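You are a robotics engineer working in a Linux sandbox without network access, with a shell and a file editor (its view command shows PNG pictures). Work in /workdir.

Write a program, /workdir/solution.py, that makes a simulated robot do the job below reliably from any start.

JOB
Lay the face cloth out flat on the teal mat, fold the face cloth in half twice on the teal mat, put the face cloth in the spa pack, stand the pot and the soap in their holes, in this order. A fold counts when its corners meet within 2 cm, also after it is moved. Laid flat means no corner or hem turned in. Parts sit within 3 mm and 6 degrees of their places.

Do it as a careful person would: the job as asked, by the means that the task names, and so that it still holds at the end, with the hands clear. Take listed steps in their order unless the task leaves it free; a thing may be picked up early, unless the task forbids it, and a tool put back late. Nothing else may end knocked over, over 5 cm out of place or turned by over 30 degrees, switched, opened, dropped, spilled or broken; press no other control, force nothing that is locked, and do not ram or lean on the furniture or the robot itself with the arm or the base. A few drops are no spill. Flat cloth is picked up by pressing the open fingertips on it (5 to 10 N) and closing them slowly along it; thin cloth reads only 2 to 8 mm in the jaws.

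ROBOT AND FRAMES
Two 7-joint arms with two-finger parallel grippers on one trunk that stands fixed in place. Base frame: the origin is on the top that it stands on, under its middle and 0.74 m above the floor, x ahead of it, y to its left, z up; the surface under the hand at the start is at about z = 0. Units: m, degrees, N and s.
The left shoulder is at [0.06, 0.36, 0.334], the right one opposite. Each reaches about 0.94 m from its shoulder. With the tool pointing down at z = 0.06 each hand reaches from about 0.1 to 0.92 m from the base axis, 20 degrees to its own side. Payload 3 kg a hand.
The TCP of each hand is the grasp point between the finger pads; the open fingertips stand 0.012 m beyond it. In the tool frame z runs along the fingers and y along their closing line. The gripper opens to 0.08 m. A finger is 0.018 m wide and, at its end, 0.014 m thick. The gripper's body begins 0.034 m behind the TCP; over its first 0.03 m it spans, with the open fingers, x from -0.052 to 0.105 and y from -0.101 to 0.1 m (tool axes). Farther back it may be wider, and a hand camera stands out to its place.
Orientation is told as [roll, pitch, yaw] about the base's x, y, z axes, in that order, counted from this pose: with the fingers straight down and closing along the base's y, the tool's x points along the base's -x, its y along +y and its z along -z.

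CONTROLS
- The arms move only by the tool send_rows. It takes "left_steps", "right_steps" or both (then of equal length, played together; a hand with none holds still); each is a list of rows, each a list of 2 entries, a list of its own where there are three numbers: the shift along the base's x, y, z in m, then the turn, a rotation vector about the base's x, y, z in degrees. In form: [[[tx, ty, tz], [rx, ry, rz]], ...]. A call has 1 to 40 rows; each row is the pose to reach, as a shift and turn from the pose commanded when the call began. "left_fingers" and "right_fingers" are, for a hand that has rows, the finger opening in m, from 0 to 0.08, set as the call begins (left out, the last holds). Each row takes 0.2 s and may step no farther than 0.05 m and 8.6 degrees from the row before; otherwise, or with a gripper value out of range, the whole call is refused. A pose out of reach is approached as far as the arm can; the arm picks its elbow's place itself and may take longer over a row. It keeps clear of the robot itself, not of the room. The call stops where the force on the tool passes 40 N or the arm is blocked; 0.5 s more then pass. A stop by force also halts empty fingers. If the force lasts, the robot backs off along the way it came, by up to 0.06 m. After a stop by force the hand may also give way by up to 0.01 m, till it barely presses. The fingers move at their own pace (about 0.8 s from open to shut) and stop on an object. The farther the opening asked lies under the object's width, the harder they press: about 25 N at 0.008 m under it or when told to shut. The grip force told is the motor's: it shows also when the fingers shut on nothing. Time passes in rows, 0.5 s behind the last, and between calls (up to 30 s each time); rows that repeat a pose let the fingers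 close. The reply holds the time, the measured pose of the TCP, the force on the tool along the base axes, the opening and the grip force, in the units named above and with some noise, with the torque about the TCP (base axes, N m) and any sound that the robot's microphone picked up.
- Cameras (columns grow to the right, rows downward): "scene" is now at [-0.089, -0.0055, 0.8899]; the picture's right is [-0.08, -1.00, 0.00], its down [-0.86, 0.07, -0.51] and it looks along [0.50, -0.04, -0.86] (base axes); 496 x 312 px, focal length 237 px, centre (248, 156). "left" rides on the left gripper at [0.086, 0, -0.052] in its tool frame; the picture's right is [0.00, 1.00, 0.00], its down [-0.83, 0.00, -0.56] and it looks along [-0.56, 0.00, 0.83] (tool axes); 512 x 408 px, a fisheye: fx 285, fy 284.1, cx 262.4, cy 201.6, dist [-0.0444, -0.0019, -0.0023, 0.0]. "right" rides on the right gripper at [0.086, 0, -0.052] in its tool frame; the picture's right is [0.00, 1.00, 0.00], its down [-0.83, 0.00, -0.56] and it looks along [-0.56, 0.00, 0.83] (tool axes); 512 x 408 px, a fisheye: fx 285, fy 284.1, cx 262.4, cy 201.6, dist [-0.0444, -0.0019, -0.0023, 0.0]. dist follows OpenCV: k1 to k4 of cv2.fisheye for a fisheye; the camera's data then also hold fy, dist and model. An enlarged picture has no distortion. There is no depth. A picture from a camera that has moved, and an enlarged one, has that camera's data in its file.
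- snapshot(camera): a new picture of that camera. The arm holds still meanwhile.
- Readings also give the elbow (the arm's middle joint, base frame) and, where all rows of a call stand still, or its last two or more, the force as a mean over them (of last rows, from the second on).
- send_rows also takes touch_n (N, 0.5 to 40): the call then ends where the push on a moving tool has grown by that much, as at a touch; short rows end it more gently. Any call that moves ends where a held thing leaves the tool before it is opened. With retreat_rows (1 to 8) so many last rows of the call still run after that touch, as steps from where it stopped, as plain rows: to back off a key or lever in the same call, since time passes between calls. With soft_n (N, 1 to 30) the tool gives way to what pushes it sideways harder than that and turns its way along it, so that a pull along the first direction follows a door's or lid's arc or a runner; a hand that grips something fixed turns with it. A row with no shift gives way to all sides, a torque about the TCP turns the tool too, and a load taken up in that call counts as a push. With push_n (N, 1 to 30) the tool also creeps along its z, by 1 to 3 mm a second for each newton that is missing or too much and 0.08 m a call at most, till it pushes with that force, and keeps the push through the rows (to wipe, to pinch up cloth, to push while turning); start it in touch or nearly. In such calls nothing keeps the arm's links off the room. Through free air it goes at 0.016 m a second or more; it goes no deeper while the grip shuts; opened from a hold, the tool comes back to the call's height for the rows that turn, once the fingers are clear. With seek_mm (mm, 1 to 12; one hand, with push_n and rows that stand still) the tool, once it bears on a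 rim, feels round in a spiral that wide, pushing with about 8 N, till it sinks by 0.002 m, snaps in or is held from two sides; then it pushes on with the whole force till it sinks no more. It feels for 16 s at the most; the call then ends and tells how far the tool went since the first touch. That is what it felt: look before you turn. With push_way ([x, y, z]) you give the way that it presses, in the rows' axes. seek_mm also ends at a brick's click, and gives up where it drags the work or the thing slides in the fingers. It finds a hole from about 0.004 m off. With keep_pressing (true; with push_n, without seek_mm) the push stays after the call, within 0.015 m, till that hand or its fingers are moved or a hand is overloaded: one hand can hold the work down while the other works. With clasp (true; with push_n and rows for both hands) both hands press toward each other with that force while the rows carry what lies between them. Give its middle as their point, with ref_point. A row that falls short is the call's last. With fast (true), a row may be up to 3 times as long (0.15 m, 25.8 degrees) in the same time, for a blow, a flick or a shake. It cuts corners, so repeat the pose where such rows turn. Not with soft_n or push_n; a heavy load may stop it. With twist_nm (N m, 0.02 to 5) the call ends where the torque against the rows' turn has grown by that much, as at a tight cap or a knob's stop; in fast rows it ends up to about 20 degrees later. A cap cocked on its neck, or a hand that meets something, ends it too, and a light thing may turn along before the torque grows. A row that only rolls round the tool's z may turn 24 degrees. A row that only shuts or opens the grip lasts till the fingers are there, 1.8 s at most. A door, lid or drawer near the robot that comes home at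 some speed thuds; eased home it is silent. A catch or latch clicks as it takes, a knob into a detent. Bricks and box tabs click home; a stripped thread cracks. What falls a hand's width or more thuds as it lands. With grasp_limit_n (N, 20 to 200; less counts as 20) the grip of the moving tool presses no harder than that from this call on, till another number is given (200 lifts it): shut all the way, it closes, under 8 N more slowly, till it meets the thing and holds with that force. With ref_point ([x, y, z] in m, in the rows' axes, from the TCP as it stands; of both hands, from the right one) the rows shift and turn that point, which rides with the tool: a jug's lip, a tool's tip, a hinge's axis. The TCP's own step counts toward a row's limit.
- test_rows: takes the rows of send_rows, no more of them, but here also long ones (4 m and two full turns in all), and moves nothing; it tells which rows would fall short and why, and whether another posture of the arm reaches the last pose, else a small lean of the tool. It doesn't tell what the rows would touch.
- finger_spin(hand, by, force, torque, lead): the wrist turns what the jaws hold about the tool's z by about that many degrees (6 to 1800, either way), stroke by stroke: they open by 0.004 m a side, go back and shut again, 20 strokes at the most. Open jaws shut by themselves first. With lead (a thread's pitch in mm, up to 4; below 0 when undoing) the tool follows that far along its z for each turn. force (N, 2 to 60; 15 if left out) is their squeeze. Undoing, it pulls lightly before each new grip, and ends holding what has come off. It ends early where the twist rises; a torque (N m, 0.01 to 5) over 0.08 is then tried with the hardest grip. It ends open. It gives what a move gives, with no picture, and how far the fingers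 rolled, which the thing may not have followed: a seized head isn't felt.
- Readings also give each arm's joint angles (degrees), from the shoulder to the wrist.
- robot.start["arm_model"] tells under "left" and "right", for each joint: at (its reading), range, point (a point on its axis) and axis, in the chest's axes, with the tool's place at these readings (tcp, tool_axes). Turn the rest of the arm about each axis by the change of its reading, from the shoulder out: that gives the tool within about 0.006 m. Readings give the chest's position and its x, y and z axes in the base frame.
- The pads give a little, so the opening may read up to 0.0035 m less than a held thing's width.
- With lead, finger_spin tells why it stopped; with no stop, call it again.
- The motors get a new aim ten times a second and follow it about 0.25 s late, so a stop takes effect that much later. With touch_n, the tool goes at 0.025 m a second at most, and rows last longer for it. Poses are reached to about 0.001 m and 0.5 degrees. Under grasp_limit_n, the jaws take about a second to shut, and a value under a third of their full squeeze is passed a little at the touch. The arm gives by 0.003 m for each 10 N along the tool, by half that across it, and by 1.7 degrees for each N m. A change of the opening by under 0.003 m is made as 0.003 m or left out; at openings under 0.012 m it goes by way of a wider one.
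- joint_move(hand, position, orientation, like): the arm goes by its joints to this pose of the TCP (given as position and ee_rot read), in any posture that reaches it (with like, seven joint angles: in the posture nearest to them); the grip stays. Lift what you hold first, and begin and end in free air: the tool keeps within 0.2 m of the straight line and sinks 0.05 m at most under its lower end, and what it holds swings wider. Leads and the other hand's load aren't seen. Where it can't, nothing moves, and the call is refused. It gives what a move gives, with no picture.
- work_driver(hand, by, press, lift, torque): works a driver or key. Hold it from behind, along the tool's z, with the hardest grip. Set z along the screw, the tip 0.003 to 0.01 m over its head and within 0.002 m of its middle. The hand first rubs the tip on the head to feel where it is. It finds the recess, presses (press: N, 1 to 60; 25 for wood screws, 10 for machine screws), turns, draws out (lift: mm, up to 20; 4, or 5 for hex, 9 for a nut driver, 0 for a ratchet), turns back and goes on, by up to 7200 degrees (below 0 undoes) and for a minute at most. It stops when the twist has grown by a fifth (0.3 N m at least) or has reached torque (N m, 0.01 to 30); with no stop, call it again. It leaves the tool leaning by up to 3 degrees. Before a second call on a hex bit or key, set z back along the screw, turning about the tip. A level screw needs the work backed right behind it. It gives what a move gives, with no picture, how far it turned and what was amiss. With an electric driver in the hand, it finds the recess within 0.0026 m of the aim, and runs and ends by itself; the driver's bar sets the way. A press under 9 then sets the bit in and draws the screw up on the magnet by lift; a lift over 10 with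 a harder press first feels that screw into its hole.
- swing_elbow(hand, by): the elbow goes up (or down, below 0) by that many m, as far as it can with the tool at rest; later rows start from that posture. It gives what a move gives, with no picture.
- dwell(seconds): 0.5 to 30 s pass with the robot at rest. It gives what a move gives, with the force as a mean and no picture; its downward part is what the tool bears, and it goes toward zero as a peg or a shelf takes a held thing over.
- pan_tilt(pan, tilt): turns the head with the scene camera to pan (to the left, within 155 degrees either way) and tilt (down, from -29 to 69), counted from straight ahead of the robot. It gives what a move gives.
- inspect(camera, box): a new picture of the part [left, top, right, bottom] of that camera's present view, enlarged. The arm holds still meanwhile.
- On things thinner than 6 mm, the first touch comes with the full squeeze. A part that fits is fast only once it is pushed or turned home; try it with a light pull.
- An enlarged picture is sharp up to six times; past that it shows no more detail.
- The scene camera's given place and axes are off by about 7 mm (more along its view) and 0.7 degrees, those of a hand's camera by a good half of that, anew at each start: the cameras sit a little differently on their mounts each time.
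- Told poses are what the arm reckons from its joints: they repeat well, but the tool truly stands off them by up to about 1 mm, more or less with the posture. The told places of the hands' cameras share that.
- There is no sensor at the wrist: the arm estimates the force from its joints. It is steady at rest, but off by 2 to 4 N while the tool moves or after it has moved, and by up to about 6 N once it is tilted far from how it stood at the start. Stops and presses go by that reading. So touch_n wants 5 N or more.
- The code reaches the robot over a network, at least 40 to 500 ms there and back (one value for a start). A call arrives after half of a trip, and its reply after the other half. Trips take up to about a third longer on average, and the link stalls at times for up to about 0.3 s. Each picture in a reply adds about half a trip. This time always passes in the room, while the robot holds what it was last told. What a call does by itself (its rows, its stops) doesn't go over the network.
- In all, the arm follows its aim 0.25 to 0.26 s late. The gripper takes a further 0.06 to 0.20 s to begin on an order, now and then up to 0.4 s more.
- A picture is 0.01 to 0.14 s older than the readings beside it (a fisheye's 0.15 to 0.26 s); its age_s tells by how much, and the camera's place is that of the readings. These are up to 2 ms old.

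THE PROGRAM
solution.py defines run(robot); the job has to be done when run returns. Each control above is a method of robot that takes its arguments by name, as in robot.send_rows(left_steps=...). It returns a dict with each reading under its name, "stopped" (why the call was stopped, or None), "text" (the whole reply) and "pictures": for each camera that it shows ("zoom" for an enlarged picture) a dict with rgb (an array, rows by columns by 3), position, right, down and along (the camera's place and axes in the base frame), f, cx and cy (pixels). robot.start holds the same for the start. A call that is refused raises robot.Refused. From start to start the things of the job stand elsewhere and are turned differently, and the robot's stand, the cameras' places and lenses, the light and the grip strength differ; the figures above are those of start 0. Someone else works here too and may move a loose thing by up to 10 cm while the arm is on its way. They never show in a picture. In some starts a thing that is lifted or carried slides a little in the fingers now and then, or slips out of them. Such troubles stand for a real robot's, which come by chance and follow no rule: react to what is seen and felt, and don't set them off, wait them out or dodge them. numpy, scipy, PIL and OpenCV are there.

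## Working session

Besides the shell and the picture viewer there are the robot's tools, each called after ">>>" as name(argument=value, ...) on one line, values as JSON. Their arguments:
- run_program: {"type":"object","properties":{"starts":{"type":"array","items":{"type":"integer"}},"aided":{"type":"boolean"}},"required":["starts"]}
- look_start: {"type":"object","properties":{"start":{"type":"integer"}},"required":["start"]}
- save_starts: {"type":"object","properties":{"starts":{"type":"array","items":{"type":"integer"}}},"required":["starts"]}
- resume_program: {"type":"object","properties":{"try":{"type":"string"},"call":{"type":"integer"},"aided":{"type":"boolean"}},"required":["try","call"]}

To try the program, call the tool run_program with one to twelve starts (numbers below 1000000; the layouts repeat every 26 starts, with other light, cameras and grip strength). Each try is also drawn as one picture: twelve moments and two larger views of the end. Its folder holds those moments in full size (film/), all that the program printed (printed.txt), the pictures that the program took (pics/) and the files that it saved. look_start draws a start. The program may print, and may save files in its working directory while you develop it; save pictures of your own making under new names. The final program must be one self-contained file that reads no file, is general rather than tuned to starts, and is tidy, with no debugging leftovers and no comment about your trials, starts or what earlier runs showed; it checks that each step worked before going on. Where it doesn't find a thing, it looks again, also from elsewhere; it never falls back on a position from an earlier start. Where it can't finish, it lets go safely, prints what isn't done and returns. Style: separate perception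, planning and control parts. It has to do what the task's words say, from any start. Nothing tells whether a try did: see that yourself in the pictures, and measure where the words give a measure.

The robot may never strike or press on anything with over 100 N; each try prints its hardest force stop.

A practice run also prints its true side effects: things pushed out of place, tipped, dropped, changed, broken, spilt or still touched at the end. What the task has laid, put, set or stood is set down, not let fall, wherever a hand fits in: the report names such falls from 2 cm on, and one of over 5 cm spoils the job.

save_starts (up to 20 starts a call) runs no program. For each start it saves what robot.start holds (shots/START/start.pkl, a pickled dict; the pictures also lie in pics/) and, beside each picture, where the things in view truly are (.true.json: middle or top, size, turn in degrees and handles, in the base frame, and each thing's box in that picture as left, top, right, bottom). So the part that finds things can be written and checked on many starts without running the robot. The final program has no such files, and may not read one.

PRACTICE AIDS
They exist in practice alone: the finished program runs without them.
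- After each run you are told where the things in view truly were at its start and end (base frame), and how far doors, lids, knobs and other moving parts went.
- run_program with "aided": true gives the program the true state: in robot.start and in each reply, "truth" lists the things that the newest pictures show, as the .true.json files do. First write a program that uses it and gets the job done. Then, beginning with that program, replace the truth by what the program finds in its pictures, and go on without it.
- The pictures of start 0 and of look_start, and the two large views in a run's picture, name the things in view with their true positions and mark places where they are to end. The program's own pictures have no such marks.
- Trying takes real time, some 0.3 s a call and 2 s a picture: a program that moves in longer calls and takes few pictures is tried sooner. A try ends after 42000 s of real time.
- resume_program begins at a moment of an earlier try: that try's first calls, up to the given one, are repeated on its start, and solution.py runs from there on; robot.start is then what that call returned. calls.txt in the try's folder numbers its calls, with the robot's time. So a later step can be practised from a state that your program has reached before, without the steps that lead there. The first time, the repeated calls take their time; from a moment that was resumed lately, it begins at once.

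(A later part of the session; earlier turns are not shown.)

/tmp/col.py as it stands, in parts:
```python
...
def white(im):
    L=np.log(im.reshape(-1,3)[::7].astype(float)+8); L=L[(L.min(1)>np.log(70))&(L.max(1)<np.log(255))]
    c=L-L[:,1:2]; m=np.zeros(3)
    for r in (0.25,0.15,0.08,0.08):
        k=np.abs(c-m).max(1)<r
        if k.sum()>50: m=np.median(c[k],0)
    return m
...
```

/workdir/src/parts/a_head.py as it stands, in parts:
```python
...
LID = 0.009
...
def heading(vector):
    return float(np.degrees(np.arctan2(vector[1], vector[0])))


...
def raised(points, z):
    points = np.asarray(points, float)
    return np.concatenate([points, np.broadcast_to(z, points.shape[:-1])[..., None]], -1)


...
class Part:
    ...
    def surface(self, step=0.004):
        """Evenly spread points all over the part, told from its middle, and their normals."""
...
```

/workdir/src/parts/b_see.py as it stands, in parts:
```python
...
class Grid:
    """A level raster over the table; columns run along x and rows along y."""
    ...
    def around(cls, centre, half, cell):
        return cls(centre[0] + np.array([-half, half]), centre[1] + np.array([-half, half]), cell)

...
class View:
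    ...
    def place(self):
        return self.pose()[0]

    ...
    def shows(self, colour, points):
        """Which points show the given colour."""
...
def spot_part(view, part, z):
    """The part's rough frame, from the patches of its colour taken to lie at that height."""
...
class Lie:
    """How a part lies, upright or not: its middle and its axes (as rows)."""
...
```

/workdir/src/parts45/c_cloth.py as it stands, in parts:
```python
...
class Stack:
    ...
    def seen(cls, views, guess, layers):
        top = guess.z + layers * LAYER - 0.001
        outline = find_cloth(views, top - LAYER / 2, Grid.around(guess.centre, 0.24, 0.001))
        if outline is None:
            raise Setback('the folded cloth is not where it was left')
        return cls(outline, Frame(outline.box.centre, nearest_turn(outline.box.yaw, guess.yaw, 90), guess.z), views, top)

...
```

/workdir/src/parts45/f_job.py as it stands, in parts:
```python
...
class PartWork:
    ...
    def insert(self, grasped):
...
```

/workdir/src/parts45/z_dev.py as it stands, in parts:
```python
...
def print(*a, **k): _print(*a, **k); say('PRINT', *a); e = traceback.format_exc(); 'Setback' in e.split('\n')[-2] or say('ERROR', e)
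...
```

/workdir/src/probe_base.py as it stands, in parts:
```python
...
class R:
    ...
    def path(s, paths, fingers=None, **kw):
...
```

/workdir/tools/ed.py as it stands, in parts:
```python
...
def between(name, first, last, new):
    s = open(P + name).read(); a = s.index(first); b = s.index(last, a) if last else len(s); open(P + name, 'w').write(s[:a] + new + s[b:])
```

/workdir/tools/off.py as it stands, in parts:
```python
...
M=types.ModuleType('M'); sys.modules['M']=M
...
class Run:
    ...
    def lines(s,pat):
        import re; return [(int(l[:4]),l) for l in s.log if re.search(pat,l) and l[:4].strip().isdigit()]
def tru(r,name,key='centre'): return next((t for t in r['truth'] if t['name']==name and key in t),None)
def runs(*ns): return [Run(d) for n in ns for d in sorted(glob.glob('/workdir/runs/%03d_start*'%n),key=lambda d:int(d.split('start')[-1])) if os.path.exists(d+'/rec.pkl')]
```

View /workdir/view/m.png

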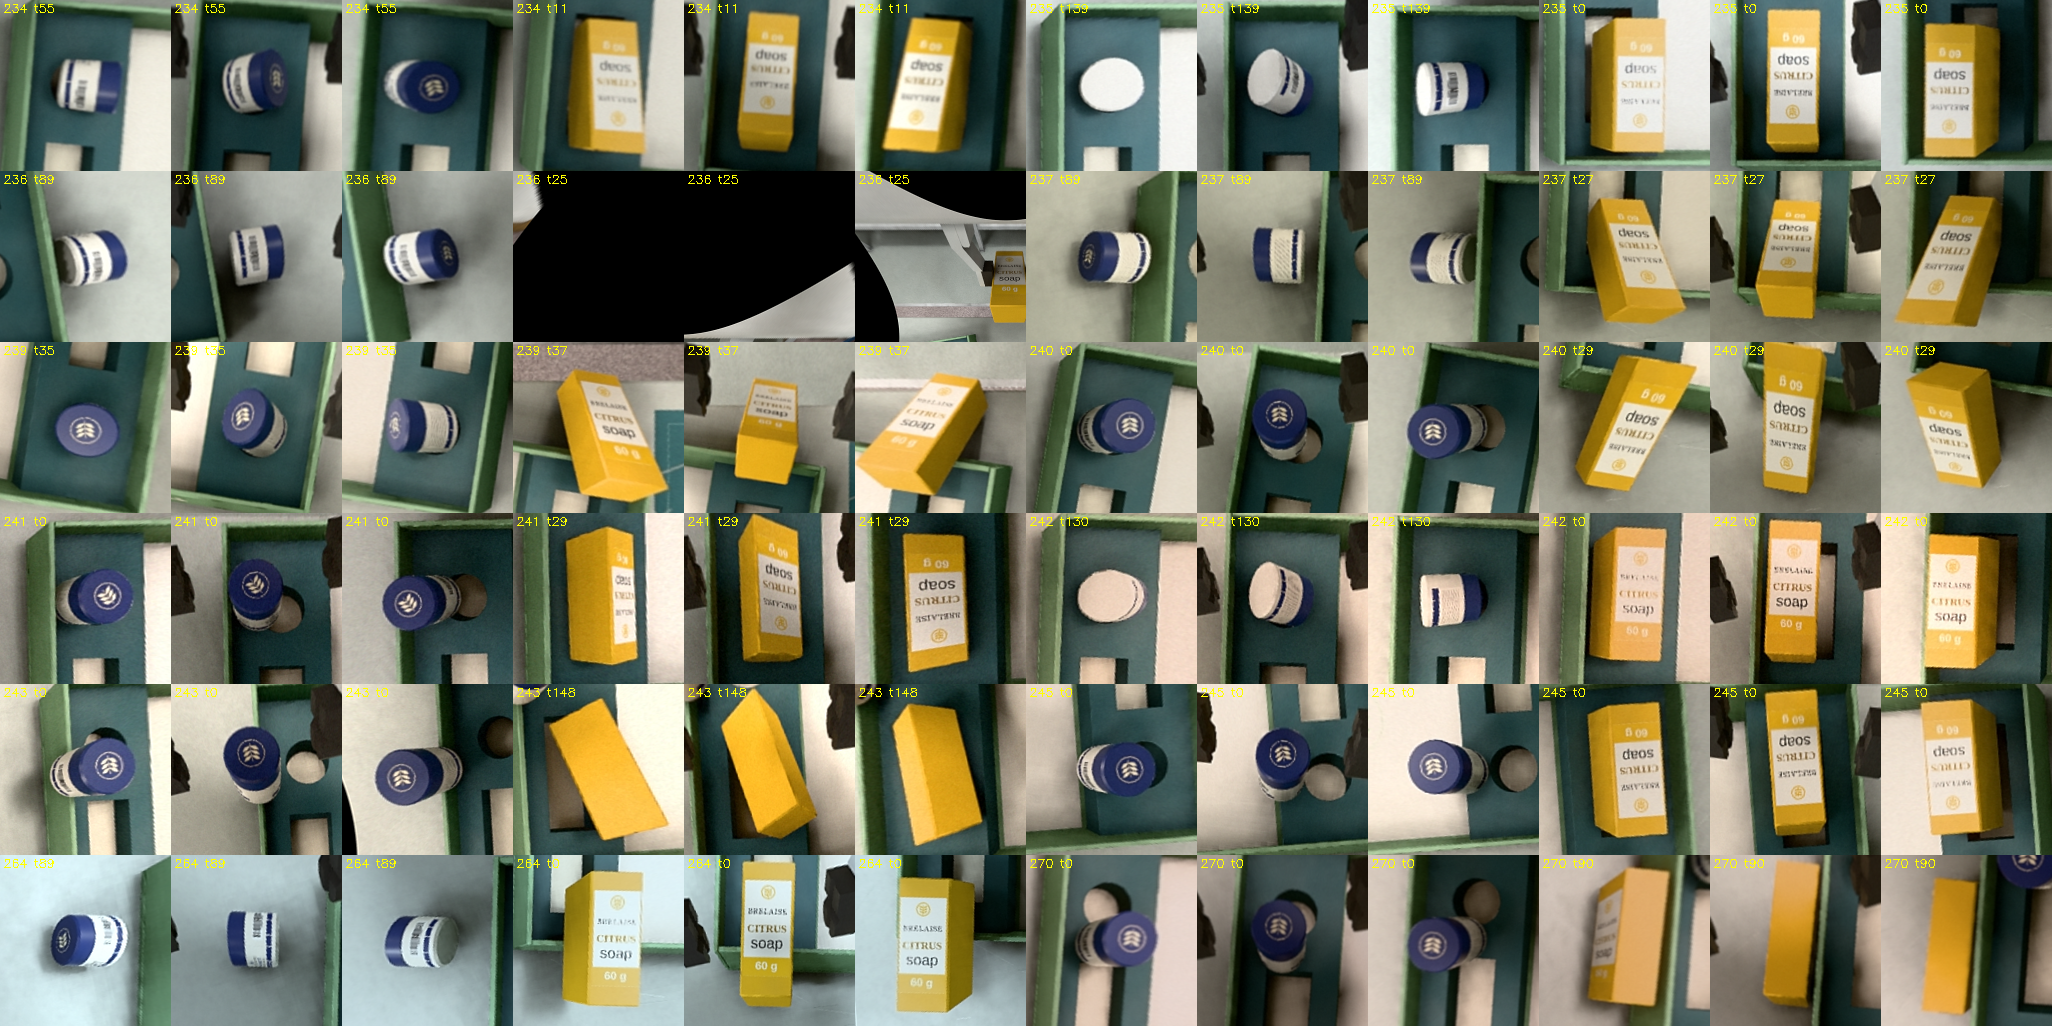

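```bash
cd /workdir && cat > /tmp/e3.py <<'EOF'
from ed import *
between('b_see.py', "def fit_lie(", None, '''def colour_shares(part, points):
    """How much of the part's own colour is expected at points of its surface; the rest is white."""
    x, y, z = points.T
    on_top = z > part.height / 2 - 0.001
    if part.is_round:
        return np.select([on_top & (np.hypot(x, y) < 0.007), z > part.height / 2 - LID, z > 0.001 - part.height / 2],
                         [0.4, 0.9, 0.2], 0.02)
    return np.select([on_top & (np.abs(y) < 0.018), on_top & (np.abs(y) < 0.033)], [0.1, 0.5], 0.9)


def fit_lie(views, part, near):
    """The lie that best accounts for where the part's colour, white and other colours are seen."""
    points, normals = part.surface()
    shares, grid = colour_shares(part, points), Grid.around(near, 0.16, 0.001)
    odds = np.log([shares / 0.02, (0.94 - shares) / 0.55, np.full(len(points), 0.15)])
    ground = raised(grid.xy, 0)
    kinds = [np.select([view.shows(part.colour, ground), *(view.shows(other, ground) for other in ('teal', 'green', 'pink'))],
                       [0, 2, 2, 2], 1) for view in views]

    def axes_of(angles):
        return Rotation.from_euler('ZXY', angles, degrees=True).inv().as_matrix()

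    def misfit(states):
        axes, total = axes_of(states[3:].T), 0
        for view, kind in zip(views, kinds):
            rays = points @ axes + states[:3].T[:, None] - view.place
            areas = np.maximum(-(rays * (normals @ axes)).sum(-1), 0) / np.linalg.norm(rays, axis=-1) ** 3
            cells = (view.place[:2] - rays[..., :2] * view.place[2] / rays[..., 2:] - grid.xy[0, 0]) / grid.cell
            columns, rows = np.moveaxis(np.clip(np.rint(cells).astype(int), 0, len(kind) - 2), -1, 0)
            total -= (areas * odds[kind[rows, columns], np.arange(len(points))]).sum(-1)
        return total

    bounds = [(near[0] - 0.035, near[0] + 0.035), (near[1] - 0.035, near[1] + 0.035), (0.012, 0.06), (-90, 90), (-90, 90), (-180, 180)]
    fits = [differential_evolution(misfit, bounds, popsize=12, maxiter=80, tol=0.002, seed=seed, polish=False,
                                   vectorized=True, updating='deferred') for seed in range(4)]
    state = min(fits, key=lambda fit: fit.fun).x
    DBG[:] = [fit.fun for fit in fits]
    return Lie(state[:3], axes_of(state[3:]))
DBG = []
''')
EOF
PYTHONPATH=tools python3 /tmp/e3.py && cat > tools/lies.py <<'EOF'
import sys,time; sys.path.insert(0,'/workdir/tools')
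from off import *
np.set_printoptions(precision=1,suppress=True,linewidth=200)
FULL={'pot':'night cream pot','soap':'boxed soap'}; pick=eval(sys.argv[1]); ims=[]
for R in runs(46):
  for part in (M.POT,M.SOAP):
    for n,l in R.lines('RES viewed '+part.name):
        if (R.start,part.name)==(236,'soap') or len(sys.argv)>2 and part.name!=sys.argv[2]: continue
        rs=[r for r in R.rec if r['n']<=n][-6:]; t=next(filter(None,(tru(q,FULL[part.name]) for q in rs))); vs=[R.view(rs[i]) for i in pick]
        sp=[M.spot_part(v,part,part.height) for v in vs]; near=np.median([s.centre for s in sp if s],0) if any(sp) else np.array(t['centre'][:2])+0.01
        t0=time.time(); L=M.fit_lie(vs,part,near)
        print(R.start,part.name,'spots',sum(s is not None for s in sp),(near-t['centre'][:2])*1000,'err',(L.middle-t['centre'])*1000,'tilt %.0f true %s'%(L.tilt,t['tilt']),'lean %.0f'%M.heading(L.axes[2]),'%.1fs'%(time.time()-t0),np.array(M.DBG),flush=True)
EOF
timeout 570 python3 tools/lies.py "(2,3,4)"
```

```text
234 pot spots 2 [-1.5 -2.5] err [0.  0.4 3.2] tilt 55 true 55 lean -97 2.2s [-14489.9 -14751.2 -14644.1 -14714.1]
234 soap spots 3 [0. 2.] err [-1.3  1.4  3.9] tilt 10 true 11 lean 3 4.1s [-36158.3 -35267.9 -36169.2 -36208.7]
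235 pot spots 1 [ 0.2 -5.6] err [-1.4  1.9  0.5] tilt 140 true 139 lean -94 2.2s [-5984.6 -5956.1 -5987.8 -5984.7]
235 soap spots 3 [-4.3  2.5] err [-2.1  0.8 -0.7] tilt 5 true 0 lean 78 4.2s [-42738.9 -42677.4 -42598.4 -42570.9]
236 pot spots 2 [ 0.5 -3.8] err [-0.8  0.5  1.7] tilt 89 true 89 lean -79 2.3s [-10233.3 -10139.7  -9958.9 -10100.1]
237 pot spots 3 [-2.   4.2] err [-0.6  0.8  1.5] tilt 88 true 89 lean 89 2.3s [-7481.5 -5299.9 -8714.7 -8667. ]
237 soap spots 3 [-10.4   7.2] err [-1.3  1.6  1.6] tilt 27 true 27 lean 8 4.1s [-41039.7 -40766.5 -41007.7 -39712.3]
239 pot spots 2 [-0.5  2. ] err [-0.1  1.4  2.3] tilt 36 true 35 lean 91 2.4s [-14339.2 -14617.5 -14672.2 -14420.6]
239 soap spots 3 [-9.9  3.6] err [-2.   1.5  3.9] tilt 37 true 37 lean -7 4.0s [-43494.2 -43452.6 -39731.3 -39799.8]
240 pot spots 2 [-1.  0.] err [-1.  -0.4  2.2] tilt 6 true 0 lean 116 2.3s [-17451.2 -17409.  -17278.5 -17356.3]
240 soap spots 3 [ 5.  -1.6] err [-0.2  1.7  2.5] tilt 31 true 29 lean 161 4.3s [-41093.5 -34395.7 -40975.3 -40954.8]
241 pot spots 2 [-1.  -1.5] err [-0.8 -2.4  1.9] tilt 11 true 0 lean 82 2.3s [-19335.8 -19515.6 -19450.  -19259.7]
241 soap spots 3 [ 1.8 -2.4] err [ 0.  -0.5  1.6] tilt 35 true 29 lean -89 4.1s [-40770.9 -40808.1 -41616.5 -41617. ]
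242 pot spots 1 [-1.1 -2.8] err [-0.2  1.5  2.3] tilt 133 true 130 lean -88 2.3s [-6155.3 -6221.7 -6238.1 -6203.2]
242 soap spots 3 [-3.4  2.1] err [ 0.2  1.5 -1. ] tilt 7 true 0 lean 77 3.9s [-36670.4 -36826.4 -36784.6 -36852. ]
243 pot spots 2 [-4.3 -0.5] err [-1.6  0.4  3.1] tilt 1 true 0 lean 29 2.3s [-24937.2 -24812.9 -24763.7 -24958.4]
243 soap spots 3 [-3.  -6.3] err [-1.1 -0.   2. ] tilt 154 true 148 lean -89 3.4s [-74518.6 -74608.3 -72796.2 -72713.5]
245 pot spots 2 [1. 1.] err [0.6 0.3 1.6] tilt 2 true 0 lean -119 2.2s [-18492.9 -18725.1 -18320.1 -18724.1]
245 soap spots 3 [-1. -3.] err [-0.9 -0.1  0.4] tilt 7 true 0 lean -103 4.1s [-41195.7 -41009.  -41119.7 -41123.1]
264 pot spots 2 [-0.4  5.3] err [-0.8  0.5  0.9] tilt 89 true 89 lean 89 2.2s [-11625.7 -11687.4 -11637.8 -11717.6]
264 soap spots 3 [-7. -3.] err [0.1 0.7 0.9] tilt 5 true 0 lean 113 4.2s [-50538.  -50155.9 -48736.7 -50344.1]
270 pot spots 2 [-1.  0.] err [-0.1  1.2  2.6] tilt 2 true 0 lean -106 2.5s [-20165.5 -20261.2 -20410.9 -20311.8]
270 soap spots 2 [-12.   -4.1] err [-0.8  2.1  6.3] tilt 70 true 90 lean 85 4.7s [-39899.3 -39974.1 -40105.9 -40071.8]
```

```bash
cd /workdir && sed -n '/RES viewed pot/,$p' runs/046_start236/log.txt | cut -c1-200 | head -30; sed -n '/RES viewed pot/,$p' runs/046_start237/log.txt | cut -c1-200 | head -8;  sed -n '/RES viewed pot/,$p' runs/046_start264/log.txt | cut -c1-200 | head -12
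```

```text
  79   95.4 RES viewed pot
  82   98.6 pack [550.6, 451.5] 279.4 z0.0 TRUE [551, 452] -81.0 tilt 0 foot 0.0
  89  105.5 soap [347.0, 321.0] -52.4 z2.4 TRUE [347, 320] -52.0 tilt 0 foot 0.0
  90  105.5 >> pick
  97  114.4 felt False 27.4 torque [-0.34, 0.04, -0.03]
 100  118.0 held [0.4 0.7] tcp [346.6, 320.8, 27.4, 37.9] TRUE [346, 321] -52.0 tilt 0 foot 0.0
 101  119.5    TXT send_rows left hand out of reach, approached as far as the arm can: row 2 (row 2: joint 4 at its end (1 is at the shoulder); short by 0.01 m and 0.0 degrees)
 101  119.5 SETBACK a pose is out of reach
 102  120.5    TXT send_rows left hand out of reach, approached as far as the arm can: row 1 (row 1: joint 4 at its end (1 is at the shoulder); short by 0.036 m and 0.0 degrees)
 102  120.5 SETBACK a pose is out of reach
 102  120.5 >> unwind
 103  121.3    TXT send_rows left hand out of reach, approached as far as the arm can: row 1 (row 1: joint 4 at its end (1 is at the shoulder); short by 0.033 m and 0.0 degrees)
 103  121.3 SETBACK a pose is out of reach
 107  127.9 pack [550.4, 451.7] 279.4 z0.0 TRUE [551, 452] -81.0 tilt 0 foot 0.0
 139  166.8    TXT send_rows left hand out of reach, approached as far as the arm can: row 5 (row 5: the arm is stretched; short by 0.04 m and 4.0 degrees)
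 139  166.8 SETBACK a pose is out of reach
 139  166.8 >> unwind
 142  178.1    TXT send_rows left hand out of reach, approached as far as the arm can: row 21 (row 21: the arm is stretched; short by 0.042 m and 2.0 degrees)
 142  178.1 SETBACK a pose is out of reach
 145  183.7 pack [550.4, 451.7] 279.4 z0.0 TRUE [551, 452] -81.0 tilt 0 foot 0.0
 177  223.1    TXT send_rows left hand out of reach, approached as far as the arm can: row 5 (row 5: the arm is stretched; short by 0.039 m and 4.0 degrees)
 177  223.1 SETBACK a pose is out of reach
 177  223.1 >> unwind
 180  233.6    TXT send_rows left hand out of reach, approached as far as the arm can: row 21 (row 21: the arm is stretched; short by 0.04 m and 2.0 degrees)
 180  233.6 SETBACK a pose is out of reach
 183  239.6 RES dropped soap (0.1033, 0.076) {'name': 'boxed soap', 'centre': [0.693, 0.361, 0.238], 'size': [0.033, 0.085, 0.027], 'yaw': -90.0, 'tilt': 25, 'foot_top_z': [0.208, 0.268]} [113, 126]
 199  254.9    TXT send_rows left hand out of reach, approached as far as the arm can: row 2 (row 2: the arm is stretched; short by 0.039 m and 0.0 degrees)
 199  254.9 SETBACK a pose is out of reach
 199  254.9 >> unwind
 200  256.9    TXT send_rows left hand out of reach, approached as far as the arm can: row 3 (row 3: the arm is stretched; short by 0.03 m and 0.0 degrees)
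  60   75.4 RES viewed pot
  63   78.9 pack [578.9, 343.6] 87.3 z0.0 TRUE [579, 344] 87.0 tilt 0 foot 0.0
  65   82.2    TXT send_rows left hand out of reach, approached as far as the arm can: row 8 (row 8: the arm is stretched; short by 0.023 m and 2.0 degrees)
  65   82.2 SETBACK a pose is out of reach
  65   82.2 >> unwind
  68   90.0    TXT send_rows left hand out of reach, approached as far as the arm can: row 8 (row 8: the arm is stretched; short by 0.036 m and 4.0 degrees)
  79  102.6 soap [369.2, 351.7] -65.5 z2.4 TRUE [369, 351] 114.0 tilt 0 foot 0.0
  80  102.6 >> pick
 107  137.0 RES viewed pot
 110  140.6 pack [573.3, 340.6] 88.5 z0.0 TRUE [576, 343] 89.0 tilt 0 foot 0.0
 117  146.9 soap [377.7, 374.4] -87.5 z0.7 TRUE [379, 374] -87.0 tilt 0 foot 0.0
 118  146.9 >> pick
 125  154.7 felt False 27.5 torque [0.12, 0.39, -0.02]
 128  157.7 held [1.1 0.7] tcp [377.3, 374.9, 27.4, 2.3] TRUE [379, 375] -88.0 tilt 0 foot 0.0
 129  159.9 carried l w32.5 g18
 134  165.2 RES dropped soap (0.1033, 0.106) {'name': 'boxed soap', 'centre': [0.471, 0.447, 0.049], 'size': [0.033, 0.085, 0.027], 'yaw': -91.0, 'tilt': 0, 'foot_top_z': [0.035, 0.062]} [104, 105]
 152  181.6 RES viewed soap
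 152  181.6 END real 186 s
```

```bash
cd /workdir && wc -l src/parts/* && cat tools/build.sh && cat src/parts/a_head.py
```

```text
  160 src/parts/a_head.py
  380 src/parts/b_see.py
  223 src/parts/c_cloth.py
  312 src/parts/d_plan.py
  339 src/parts/e_arms.py
  455 src/parts/f_job.py
  133 src/parts/z_dev.py
 2002 total
#!/bin/bash
# build.sh [extra files]: solution.py = parts a..y + extras
cd /workdir; cat src/parts/[a-y]_*.py "$@" > solution.py; python3 -m py_compile solution.py && wc -l solution.py
"""Lay the face cloth flat, fold it twice, put it in the spa pack, then stand the pot and the soap in it."""
import itertools
from contextlib import suppress
from dataclasses import dataclass, field, replace
from functools import cached_property

import cv2
import numpy as np
from scipy.ndimage import gaussian_filter1d, gaussian_gradient_magnitude, map_coordinates, maximum_filter1d
from scipy.optimize import differential_evolution, least_squares
from scipy.spatial.transform import Rotation

# Sizes of the things, in metres. The first of two lengths runs along the thing's heading.
MAT = 0.39
CLOTH = 0.30
LAYER = 0.006
TRAY, TRAY_RIM = (0.19, 0.21), 0.04
PACK, PACK_RIM = (0.286, 0.212), 0.035
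BAY, BAY_FLOOR = (-0.038, 0.0), 0.004
INSERT_TOP, HOLE_FLOOR = 0.022, 0.008
LID = 0.009
FOLD_TOLERANCE = 0.02

HANDS = ('left', 'right')
SHOULDER = {'left': np.array([0.06, 0.36]), 'right': np.array([0.06, -0.36])}
WORKSPACE = ((0.12, 0.74), (-0.62, 0.72))


class Setback(Exception):
    """A step did not come off."""


# ======================================================================================
# Plane geometry
# ======================================================================================

def unit(degrees):
    return np.array([np.cos(np.radians(degrees)), np.sin(np.radians(degrees))])


def heading(vector):
    return float(np.degrees(np.arctan2(vector[1], vector[0])))


def length(vector):
    return float(np.linalg.norm(vector))


def direction(vector):
    return np.asarray(vector, float) / max(length(vector), 1e-9)


def left_of(vector):
    return np.array([-vector[1], vector[0]])


def nearest_turn(angle, target, period=360):
    """The angle, changed by whole periods to lie nearest to the target."""
    return target + (angle - target + period / 2) % period - period / 2


def raised(points, z):
    points = np.asarray(points, float)
    return np.concatenate([points, np.broadcast_to(z, points.shape[:-1])[..., None]], -1)


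@dataclass(frozen=True)
class Frame:
    """Where a thing stands, how it is turned, and the height of its foot."""
    centre: np.ndarray
    yaw: float = 0.0
    z: float = 0.0

    @property
    def axes(self):
        return np.array([unit(self.yaw), unit(self.yaw + 90)])

    def world(self, local):
        return self.centre + np.asarray(local, float) @ self.axes

    def local(self, world):
        return (np.asarray(world, float) - self.centre) @ self.axes.T

    def covers(self, point, size):
        return bool((np.abs(self.local(point)) < np.asarray(size) / 2).all())


def outermost(points, degrees):
    return points[np.argmax(points @ unit(degrees))]


def clearance(point, obstacles):
    return float(np.linalg.norm(obstacles - point, axis=1).min())


def box_corners(size):
    return np.array([(1, 1), (-1, 1), (-1, -1), (1, -1)]) * np.asarray(size) / 2


def box_outline(size, at=(0, 0), margin=0.003, step=0.003):
    """Points along the sides of a rectangle, and their outward normals."""
    points, normals = [], []
    corners = box_corners(size) + at
    for a, b in zip(corners, np.roll(corners, -1, 0)):
        along = np.arange(margin, length(b - a) - margin + 1e-9, step)
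        points += [a + direction(b - a) * s for s in along]
        normals += [-left_of(direction(b - a))] * len(along)
    return np.array(points), np.array(normals)


def round_outline(diameter, at=(0, 0)):
    normals = np.array([unit(angle) for angle in range(0, 360, 6)])
    return normals * diameter / 2 + at, normals


def enclosing_box(points):
    """The smallest rectangle round the points, as a frame along its longer side, and its size."""
    centre, size, angle = cv2.minAreaRect(np.asarray(points, np.float32) * 1000)
    if size[0] < size[1]:
        size, angle = size[::-1], angle + 90
    return Frame(np.array(centre) / 1000, angle), np.array(size) / 1000


@dataclass(frozen=True)
class Part:
    """A thing that is to stand in a hole of the pack. The jaw line, from the pack's heading, has room there."""
    name: str
    colour: str
    size: tuple
    height: float
    hole: tuple
    hole_size: tuple
    jaw_line: float

    @property
    def is_round(self):
        return self.size[0] == self.size[1]

    def outline(self):
        return round_outline(self.size[0]) if self.is_round else box_outline(self.size, step=0.002)

    def surface(self, step=0.004):
        """Evenly spread points all over the part, told from its middle, and their normals."""
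        ring, outward = (each[::2] for each in self.outline())
        face = Grid.around(np.zeros(2), 12.5 * step, step).xy.reshape(-1, 2)
        face = face[(face @ outward.T < (ring * outward).sum(1)).all(1)]
        levels = np.linspace(step - self.height, self.height - step, round(self.height / step)) / 2
        points = [raised(ring, z) for z in levels] + [raised(face, sign * self.height / 2) for sign in (1, -1)]
        normals = [raised(outward, 0)] * len(levels) + [raised(0 * face, sign) for sign in (1, -1)]
        return np.vstack(points), np.vstack(normals)

    def hole_outline(self):
        if self.is_round:
            return round_outline(self.hole_size[0], self.hole)
        return box_outline(self.hole_size, self.hole, step=0.002)


POT = Part('pot', 'blue', (0.035, 0.035), 0.032, (0.1033, -0.0516), (0.039, 0.039), 90)
SOAP = Part('soap', 'yellow', (0.033, 0.085), 0.027, (0.1033, 0.036), (0.037, 0.089), 0)
```

```bash
cd /workdir && cat src/parts/b_see.py
```

```text
# ======================================================================================
# Perception
# ======================================================================================

@dataclass
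class Camera:
    """What has been learnt about a camera: its colour cast and its shift and turn on its mount."""
    cast: np.ndarray = None
    mount: np.ndarray = field(default_factory=lambda: np.zeros(6))


class Grid:
    """A level raster over the table; columns run along x and rows along y."""

    def __init__(self, xs, ys, cell):
        self.cell = cell
        self.xy = np.stack(np.meshgrid(np.arange(*xs, cell), np.arange(*ys, cell)), -1)

    @classmethod
    def around(cls, centre, half, cell):
        return cls(centre[0] + np.array([-half, half]), centre[1] + np.array([-half, half]), cell)

    def world(self, pixels):
        return self.xy[0, 0] + np.asarray(pixels, float) * self.cell

    def blobs(self, mask, least_area):
        """The outlines (counter-clockwise) and areas of the mask's patches, the largest first."""
        contours = cv2.findContours(mask.astype(np.uint8), cv2.RETR_EXTERNAL, cv2.CHAIN_APPROX_NONE)[0]
        found = [(self.world(c[::-1, 0]), cv2.contourArea(c) * self.cell ** 2) for c in contours]
        return sorted((blob for blob in found if blob[1] >= least_area), key=lambda blob: -blob[1])


TABLE = Grid(*WORKSPACE, 0.002)


class View:
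    """One picture, with the means to look up what it shows at points of the base frame."""

    def __init__(self, picture, camera, wrist=None):
        self.picture, self.camera, self.wrist = picture, camera, wrist
        self.rgb = np.asarray(picture['rgb'], np.float32)
        if camera.cast is None:
            camera.cast = self.colour_cast()

    def pose(self, mount=None):
        """The camera's place and its axes (as rows), put right for how it sits on its mount."""
        mount = self.camera.mount if mount is None else mount
        place = np.array(self.picture['position'], float)
        axes = np.array([self.picture[name] for name in ('right', 'down', 'along')], float)
        if self.wrist is None:
            return place, axes
        return place + self.wrist.apply(mount[:3]), Rotation.from_rotvec(self.wrist.apply(mount[3:])).apply(axes)

    @property
    def place(self):
        return self.pose()[0]

    def project(self, points):
        place, axes = self.pose()
        x, y, z = np.moveaxis((points - place) @ axes.T, -1, 0)
        lens = self.picture
        if lens.get('model') == 'fisheye':
            radius = np.hypot(x, y) + 1e-12
            angle = np.arctan2(radius, z)
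            scale = angle * (1 + sum(k * angle ** (2 * i + 2) for i, k in enumerate(lens['dist']))) / radius
        else:
            scale = 1 / np.maximum(z, 1e-6)
        return np.stack([lens['cx'] + lens['f'] * x * scale, lens['cy'] + lens.get('fy', lens['f']) * y * scale], -1)

    def sees(self, points):
        """Which points lie in the picture and clear of the hand's own fingers."""
        pixels = self.project(points)
        seen = ((pixels > 2) & (pixels < np.array(self.rgb.shape[1::-1]) - 2)).all(-1)
        if self.wrist is not None:
            rays = (points - self.place) @ self.wrist.as_matrix()
            seen &= rays[..., 0] < -1.15 * rays[..., 2]
            if self.picture.get('model') == 'fisheye':
                seen &= np.linalg.norm(pixels - (self.picture['cx'], self.picture['cy']), axis=-1) < 270
        return seen

    def sample(self, image, points):
        pixels = self.project(points) - 0.5
        return map_coordinates(image, [pixels[..., 1], pixels[..., 0]], order=1, mode='nearest')

    @cached_property
    def logs(self):
        return np.log(cv2.GaussianBlur(self.rgb, (0, 0), 0.7) + 8)

    def colour_cast(self):
        """The tint of the grey table top."""
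        points = raised(TABLE.xy[::4, ::4].reshape(-1, 2), 0)
        points = points[self.sees(points)]
        logs = np.stack([self.sample(self.logs[..., i], points) for i in range(3)], -1)
        tints = (logs[:, [0, 2]] - logs[:, [1]])[(logs[:, 1] > np.log(70)) & (logs.max(1) < np.log(255))]
        cast = np.zeros(2)
        for radius in (0.2, 0.12, 0.06):
            near = tints[np.linalg.norm(tints - cast, axis=1) < radius]
            cast = np.median(near, 0) if len(near) else cast
        return cast

    @cached_property
    def light(self):
        return self.logs.mean(-1)

    @cached_property
    def red(self):
        return self.logs[..., 0] - self.logs[..., 1] - self.camera.cast[0]

    @cached_property
    def blue(self):
        return self.logs[..., 2] - self.logs[..., 1] - self.camera.cast[1]

    def red_is_clipped(self, points):
        """Where too much light has cut off the red alone, which makes reddish things look pale."""
        return (self.sample(self.logs[..., 0], points) > np.log(254)) & (self.sample(self.logs[..., 1], points) < np.log(259))

    def shows(self, colour, points):
        """Which points show the given colour."""
        red, blue = self.sample(self.red, points), self.sample(self.blue, points)
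        tests = {
            'pink': lambda: (red > 0.14) & (blue > -0.12) | (red > 0) & (blue > 0.04) & self.red_is_clipped(points),
            'teal': lambda: (red < -0.16) & (blue > -0.08),
            'green': lambda: (red < -0.04) & (blue < -0.13),
            'yellow': lambda: (red > 0.05) & (blue < -0.4),
            'blue': lambda: (blue > 0.15) & (blue + red > 0.05),
            'grey': lambda: np.hypot(red, blue) < 0.1,
        }
        return tests[colour]()

    def mask(self, colour, grid, z):
        points = raised(grid.xy, z)
        return self.shows(colour, points) & self.sees(points)

    def edges(self, raster, blur):
        """How steeply the brightness changes over a raster of points."""
        return gaussian_gradient_magnitude(self.sample(self.logs[..., 1], raster), blur) * self.sees(raster)

    def steps(self, image, points, normals, reach):
        """How far along each level normal the image falls off most steeply, and by how much."""
        offsets = np.linspace(-reach, reach, 41)
        profiles = self.sample(image, points[:, None] + offsets[None, :, None] * raised(normals, 0)[:, None])
        pixel = np.median(np.linalg.norm(points - self.place, axis=1)) / self.picture['f']
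        spread = max(0.8 * pixel / (offsets[1] - offsets[0]), 1.0)
        fall = -gaussian_filter1d(profiles, spread, axis=1, order=1, mode='nearest')
        rows, best = np.arange(len(points)), fall[:, 1:-1].argmax(1) + 1
        before, peak, after = fall[rows, best - 1], fall[rows, best], fall[rows, best + 1]
        fraction = np.clip(0.5 * (before - after) / np.minimum(before - 2 * peak + after, -1e-9), -1, 1)
        strength = np.where((peak >= before) & (peak >= after), peak * spread * 2.5, 0)
        return offsets[best] + fraction * (offsets[1] - offsets[0]), strength


def tidy(mask, opening=3, closing=3):
    mask = cv2.morphologyEx(mask.astype(np.uint8), cv2.MORPH_OPEN, np.ones((opening, opening), np.uint8))
    return cv2.morphologyEx(mask, cv2.MORPH_CLOSE, np.ones((closing, closing), np.uint8))


# ---- the mat, and the hand cameras by it ----

def find_mat(view):
    for outline, area in TABLE.blobs(tidy(view.mask('teal', TABLE, 0), 5), 0.5 * MAT ** 2):
        frame, size = enclosing_box(outline)
        if np.abs(size - MAT).max() < 0.04:
            return Frame(frame.centre, nearest_turn(frame.yaw, 0, 90))
    return None


def mat_edge_rays(view, mat, reach):
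    """Rays to the mat's edge in the camera's axes, and the edge's normals in the mat's axes."""
    local, normals = box_outline((MAT, MAT), margin=0.012, step=0.006)
    points, outward = raised(mat.world(local), 0), normals @ mat.axes
    offsets, strength = view.steps(-view.logs[..., 0], points, outward, reach)
    points = points + raised(outward * offsets[:, None], 0)
    aside = raised(outward * 0.005, 0)
    good = (strength > 0.15) & view.sees(points + aside) & view.shows('teal', points - aside)
    good &= view.shows('grey', points + aside)
    place, axes = view.pose()
    return (points[good] - place) @ axes.T, normals[good]


def calibrate(views, mat):
    """Fit the mat's place and the cameras' seats to the mat's edges; the cameras are updated."""
    cameras = list({id(view.camera): view.camera for view in views}.values())
    slots = [3 + 6 * [id(camera) for camera in cameras].index(id(view.camera)) for view in views]
    doubt = np.tile([0.004] * 3 + [0.007] * 3, len(cameras))
    state = np.concatenate([mat.centre, [np.radians(mat.yaw)], *[camera.mount for camera in cameras]])
    for reach in (0.02, 0.006, 0.003):
        edges = [mat_edge_rays(view, mat, reach) for view in views]

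        def misfit(state):
            frame, misses = Frame(state[:2], np.degrees(state[2])), []
            for view, slot, (rays, normals) in zip(views, slots, edges):
                place, axes = view.pose(state[slot:slot + 6])
                rays = rays @ axes
                hits = place[:2] - rays[:, :2] * place[2] / rays[:, 2:]
                misses.append(((frame.local(hits) * normals).sum(1) - MAT / 2) / 0.0006)
            return np.concatenate(misses + [state[3:] / doubt])

        state = least_squares(misfit, state, loss='soft_l1' if reach > 0.01 else 'cauchy', x_scale=0.005).x
        mat = Frame(state[:2], np.degrees(state[2]))
        for view, slot in zip(views, slots):
            view.camera.mount = state[slot:slot + 6]
    misses = misfit(state)[:-len(doubt)]
    return mat if np.sum(np.abs(misses) < 2) > 40 * len(views) else None


# ---- rigid things ----

@dataclass
class Edge:
    """The outline of a block or a hole between two heights; its image is high inside and low outside."""
    outline: tuple
    low: float
    high: float
    image: callable
    hollow: bool = False

    def trace(self, view, frame, reach):
        """The outline's points that the view shows: where they belong, their normals, and the rays' ends."""
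        local, normals = self.outline
        points, outward = frame.world(local), normals @ frame.axes
        wall_shows = (((view.place[:2] - points) * outward).sum(1) > 0) != self.hollow
        points = raised(points, frame.z + np.where(wall_shows, self.low, self.high))
        offsets, strength = view.steps(self.image(view), points, outward, reach)
        found = strength > max(0.08, 0.3 * np.percentile(strength, 75))
        ends = points[found] + raised(outward * offsets[:, None], 0)[found]
        towards = view.place - ends
        return local[found], normals[found], ends[:, :2], towards[:, :2] / towards[:, 2:]


def fit_frame(views, frame, edge, reaches, turn=True, lift=False):
    """Move the frame till the edge matches the pictures; gives it and the share of the edge that fits."""
    for reach in reaches:
        local, normals, ends, slopes = map(np.concatenate, zip(*[edge.trace(view, frame, reach) for view in views]))
        if len(local) < 12:
            return frame, 0.0

        def moved(change):
            return Frame(frame.centre + change[:2], frame.yaw + turn * change[2] * 1000, frame.z + lift * change[3])

        def misfit(change):
            seen = moved(change).local(ends + slopes * lift * change[3])
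            return np.append(((seen - local) * normals).sum(1) - change[4], change[2:] * (0.01, 0.05, 1 + 3 * lift))

        fit = least_squares(misfit, np.zeros(5), loss='cauchy', f_scale=reach / 5, x_scale=0.001)
        frame = moved(fit.x)
    return frame, float(np.sum(np.abs(fit.fun[:-3]) < 0.0012) / (len(views) * len(edge.outline[0])))


def match_rim(grid, image, size, yaws):
    """The frame in which a rectangle's outline covers the highest mean of the image, and that mean."""
    half = int(length(size) / 2 / grid.cell) + 2
    image = np.pad(image.astype(np.float32), half)
    outline = box_outline(size, margin=0.012, step=grid.cell)[0]
    best = (None, -np.inf)
    for yaw in yaws:
        stencil = np.zeros((2 * half + 1,) * 2, np.float32)
        columns, rows = np.rint(Frame(np.zeros(2), yaw).world(outline) / grid.cell + half).astype(int).T
        stencil[rows, columns] = 1
        _, score, _, spot = cv2.minMaxLoc(cv2.matchTemplate(image, stencil / stencil.sum(), cv2.TM_CCORR))
        if score > best[1]:
            best = (Frame(grid.world(spot), float(yaw)), score)
    return best


def find_tray(view, near):
    """The tray by its bright rim, headed to the left."""
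    grid = Grid.around(near, 0.24, 0.002)
    points = raised(grid.xy, TRAY_RIM - 0.001)
    light = cv2.GaussianBlur(view.sample(view.light, points), (0, 0), 0.8)
    ridge = np.minimum(cv2.morphologyEx(light, cv2.MORPH_TOPHAT, np.ones((7, 7), np.uint8)), 0.2) * view.sees(points)
    frame, score = match_rim(grid, ridge, np.array(TRAY) - 0.004, np.arange(0, 180, 1.5))
    return frame if score > 0.07 else None


def find_pack(view):
    """The pack by its green walls, headed towards its end with the holes."""
    green = view.mask('green', TABLE, PACK_RIM - 0.004).astype(np.float32)
    frame, score = match_rim(TABLE, cv2.GaussianBlur(green, (0, 0), 1.5), np.array(PACK) - 0.005, range(0, 180, 3))
    if score < 0.3:
        return None
    end = np.array([(x, y) for x in (0.075, 0.128) for y in np.linspace(-0.08, 0.08, 17)])
    teal = [view.shows('teal', raised(frame.world(end * sign), INSERT_TOP)).mean() for sign in (1, -1)]
    return Frame(frame.centre, frame.yaw + 180 * (teal[1] > teal[0])) if max(teal) > 0.25 else None


def hole_edge(part):
    return Edge(part.hole_outline(), HOLE_FLOOR, INSERT_TOP, lambda view: view.light, hollow=True)


def fit_pack(view, pack):
    """The pack's frame from a picture taken above it."""
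    rim = Edge(box_outline(PACK, margin=0.01), 0, PACK_RIM, lambda view: -view.blue)
    fitted, share = fit_frame([view], pack, rim, (0.012, 0.005, 0.003))
    return fitted if share > 0.2 else pack


def fit_hole(view, pack, part):
    """The pack's frame, put right so that the part's hole lies where a close picture shows it."""
    pack, share = fit_frame([view], pack, hole_edge(part), (0.007, 0.003, 0.002), turn=not part.is_round)
    return pack if share > 0.6 else None


def spot_part(view, part, z):
    """The part's rough frame, from the patches of its colour taken to lie at that height."""
    mask = view.mask(part.colour, TABLE, z)
    spread = cv2.dilate(mask.astype(np.uint8), np.ones((int(0.7 * max(part.size) / TABLE.cell),) * 2, np.uint8))
    count, labels = cv2.connectedComponents(spread)
    patches = sorted((TABLE.xy[mask & (labels == label)] for label in range(1, count)), key=len, reverse=True)
    for patch in patches:
        frame, size = enclosing_box(patch)
        if len(patch) * TABLE.cell ** 2 > 0.15 * np.prod(part.size) and size[0] < max(part.size) + 0.05:
            return Frame(frame.centre, frame.yaw - 90, z - part.height)
    return None


def fit_part(views, part, frame, lift=False):
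    """The frame of the upright part, and the share of its outline that fits."""
    if part.is_round:
        edge = Edge(part.outline(), part.height - LID, part.height, lambda view: view.blue - 0.5 * view.light)
    else:
        edge = Edge(part.outline(), 0, part.height, lambda view: -view.blue)
    return fit_frame(views, frame, edge, (0.009, 0.005, 0.003, 0.002), not part.is_round, lift)



@dataclass
class Lie:
    """How a part lies, upright or not: its middle and its axes (as rows)."""
    middle: np.ndarray
    axes: np.ndarray

    @property
    def centre(self):
        return self.middle[:2]

    @property
    def tilt(self):
        return float(np.degrees(np.arccos(self.axes[2, 2])))


def colour_shares(part, points):
    """How much of the part's own colour is expected at points of its surface; the rest is white."""
    x, y, z = points.T
    on_top = z > part.height / 2 - 0.001
    if part.is_round:
        return np.select([on_top & (np.hypot(x, y) < 0.007), z > part.height / 2 - LID, z > 0.001 - part.height / 2],
                         [0.4, 0.9, 0.2], 0.02)
    return np.select([on_top & (np.abs(y) < 0.018), on_top & (np.abs(y) < 0.033)], [0.1, 0.5], 0.9)


def fit_lie(views, part, near):
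    """The lie that best accounts for where the part's colour, white and other colours are seen."""
    points, normals = part.surface()
    shares, grid = colour_shares(part, points), Grid.around(near, 0.16, 0.001)
    odds = np.log([shares / 0.02, (0.94 - shares) / 0.55, np.full(len(points), 0.15)])
    ground = raised(grid.xy, 0)
    kinds = [np.select([view.shows(part.colour, ground), *(view.shows(other, ground) for other in ('teal', 'green', 'pink'))],
                       [0, 2, 2, 2], 1) for view in views]

    def axes_of(angles):
        return Rotation.from_euler('ZXY', angles, degrees=True).inv().as_matrix()

    def misfit(states):
        axes, total = axes_of(states[3:].T), 0
        for view, kind in zip(views, kinds):
            rays = points @ axes + states[:3].T[:, None] - view.place
            areas = np.maximum(-(rays * (normals @ axes)).sum(-1), 0) / np.linalg.norm(rays, axis=-1) ** 3
            cells = (view.place[:2] - rays[..., :2] * view.place[2] / rays[..., 2:] - grid.xy[0, 0]) / grid.cell
            columns, rows = np.moveaxis(np.clip(np.rint(cells).astype(int), 0, len(kind) - 2), -1, 0)
            total -= (areas * odds[kind[rows, columns], np.arange(len(points))]).sum(-1)
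        return total

    bounds = [(near[0] - 0.035, near[0] + 0.035), (near[1] - 0.035, near[1] + 0.035), (0.012, 0.06), (-90, 90), (-90, 90), (-180, 180)]
    fits = [differential_evolution(misfit, bounds, popsize=12, maxiter=80, tol=0.002, seed=seed, polish=False,
                                   vectorized=True, updating='deferred') for seed in range(4)]
    state = min(fits, key=lambda fit: fit.fun).x
    DBG[:] = [fit.fun for fit in fits]
    return Lie(state[:3], axes_of(state[3:]))
DBG = []
```

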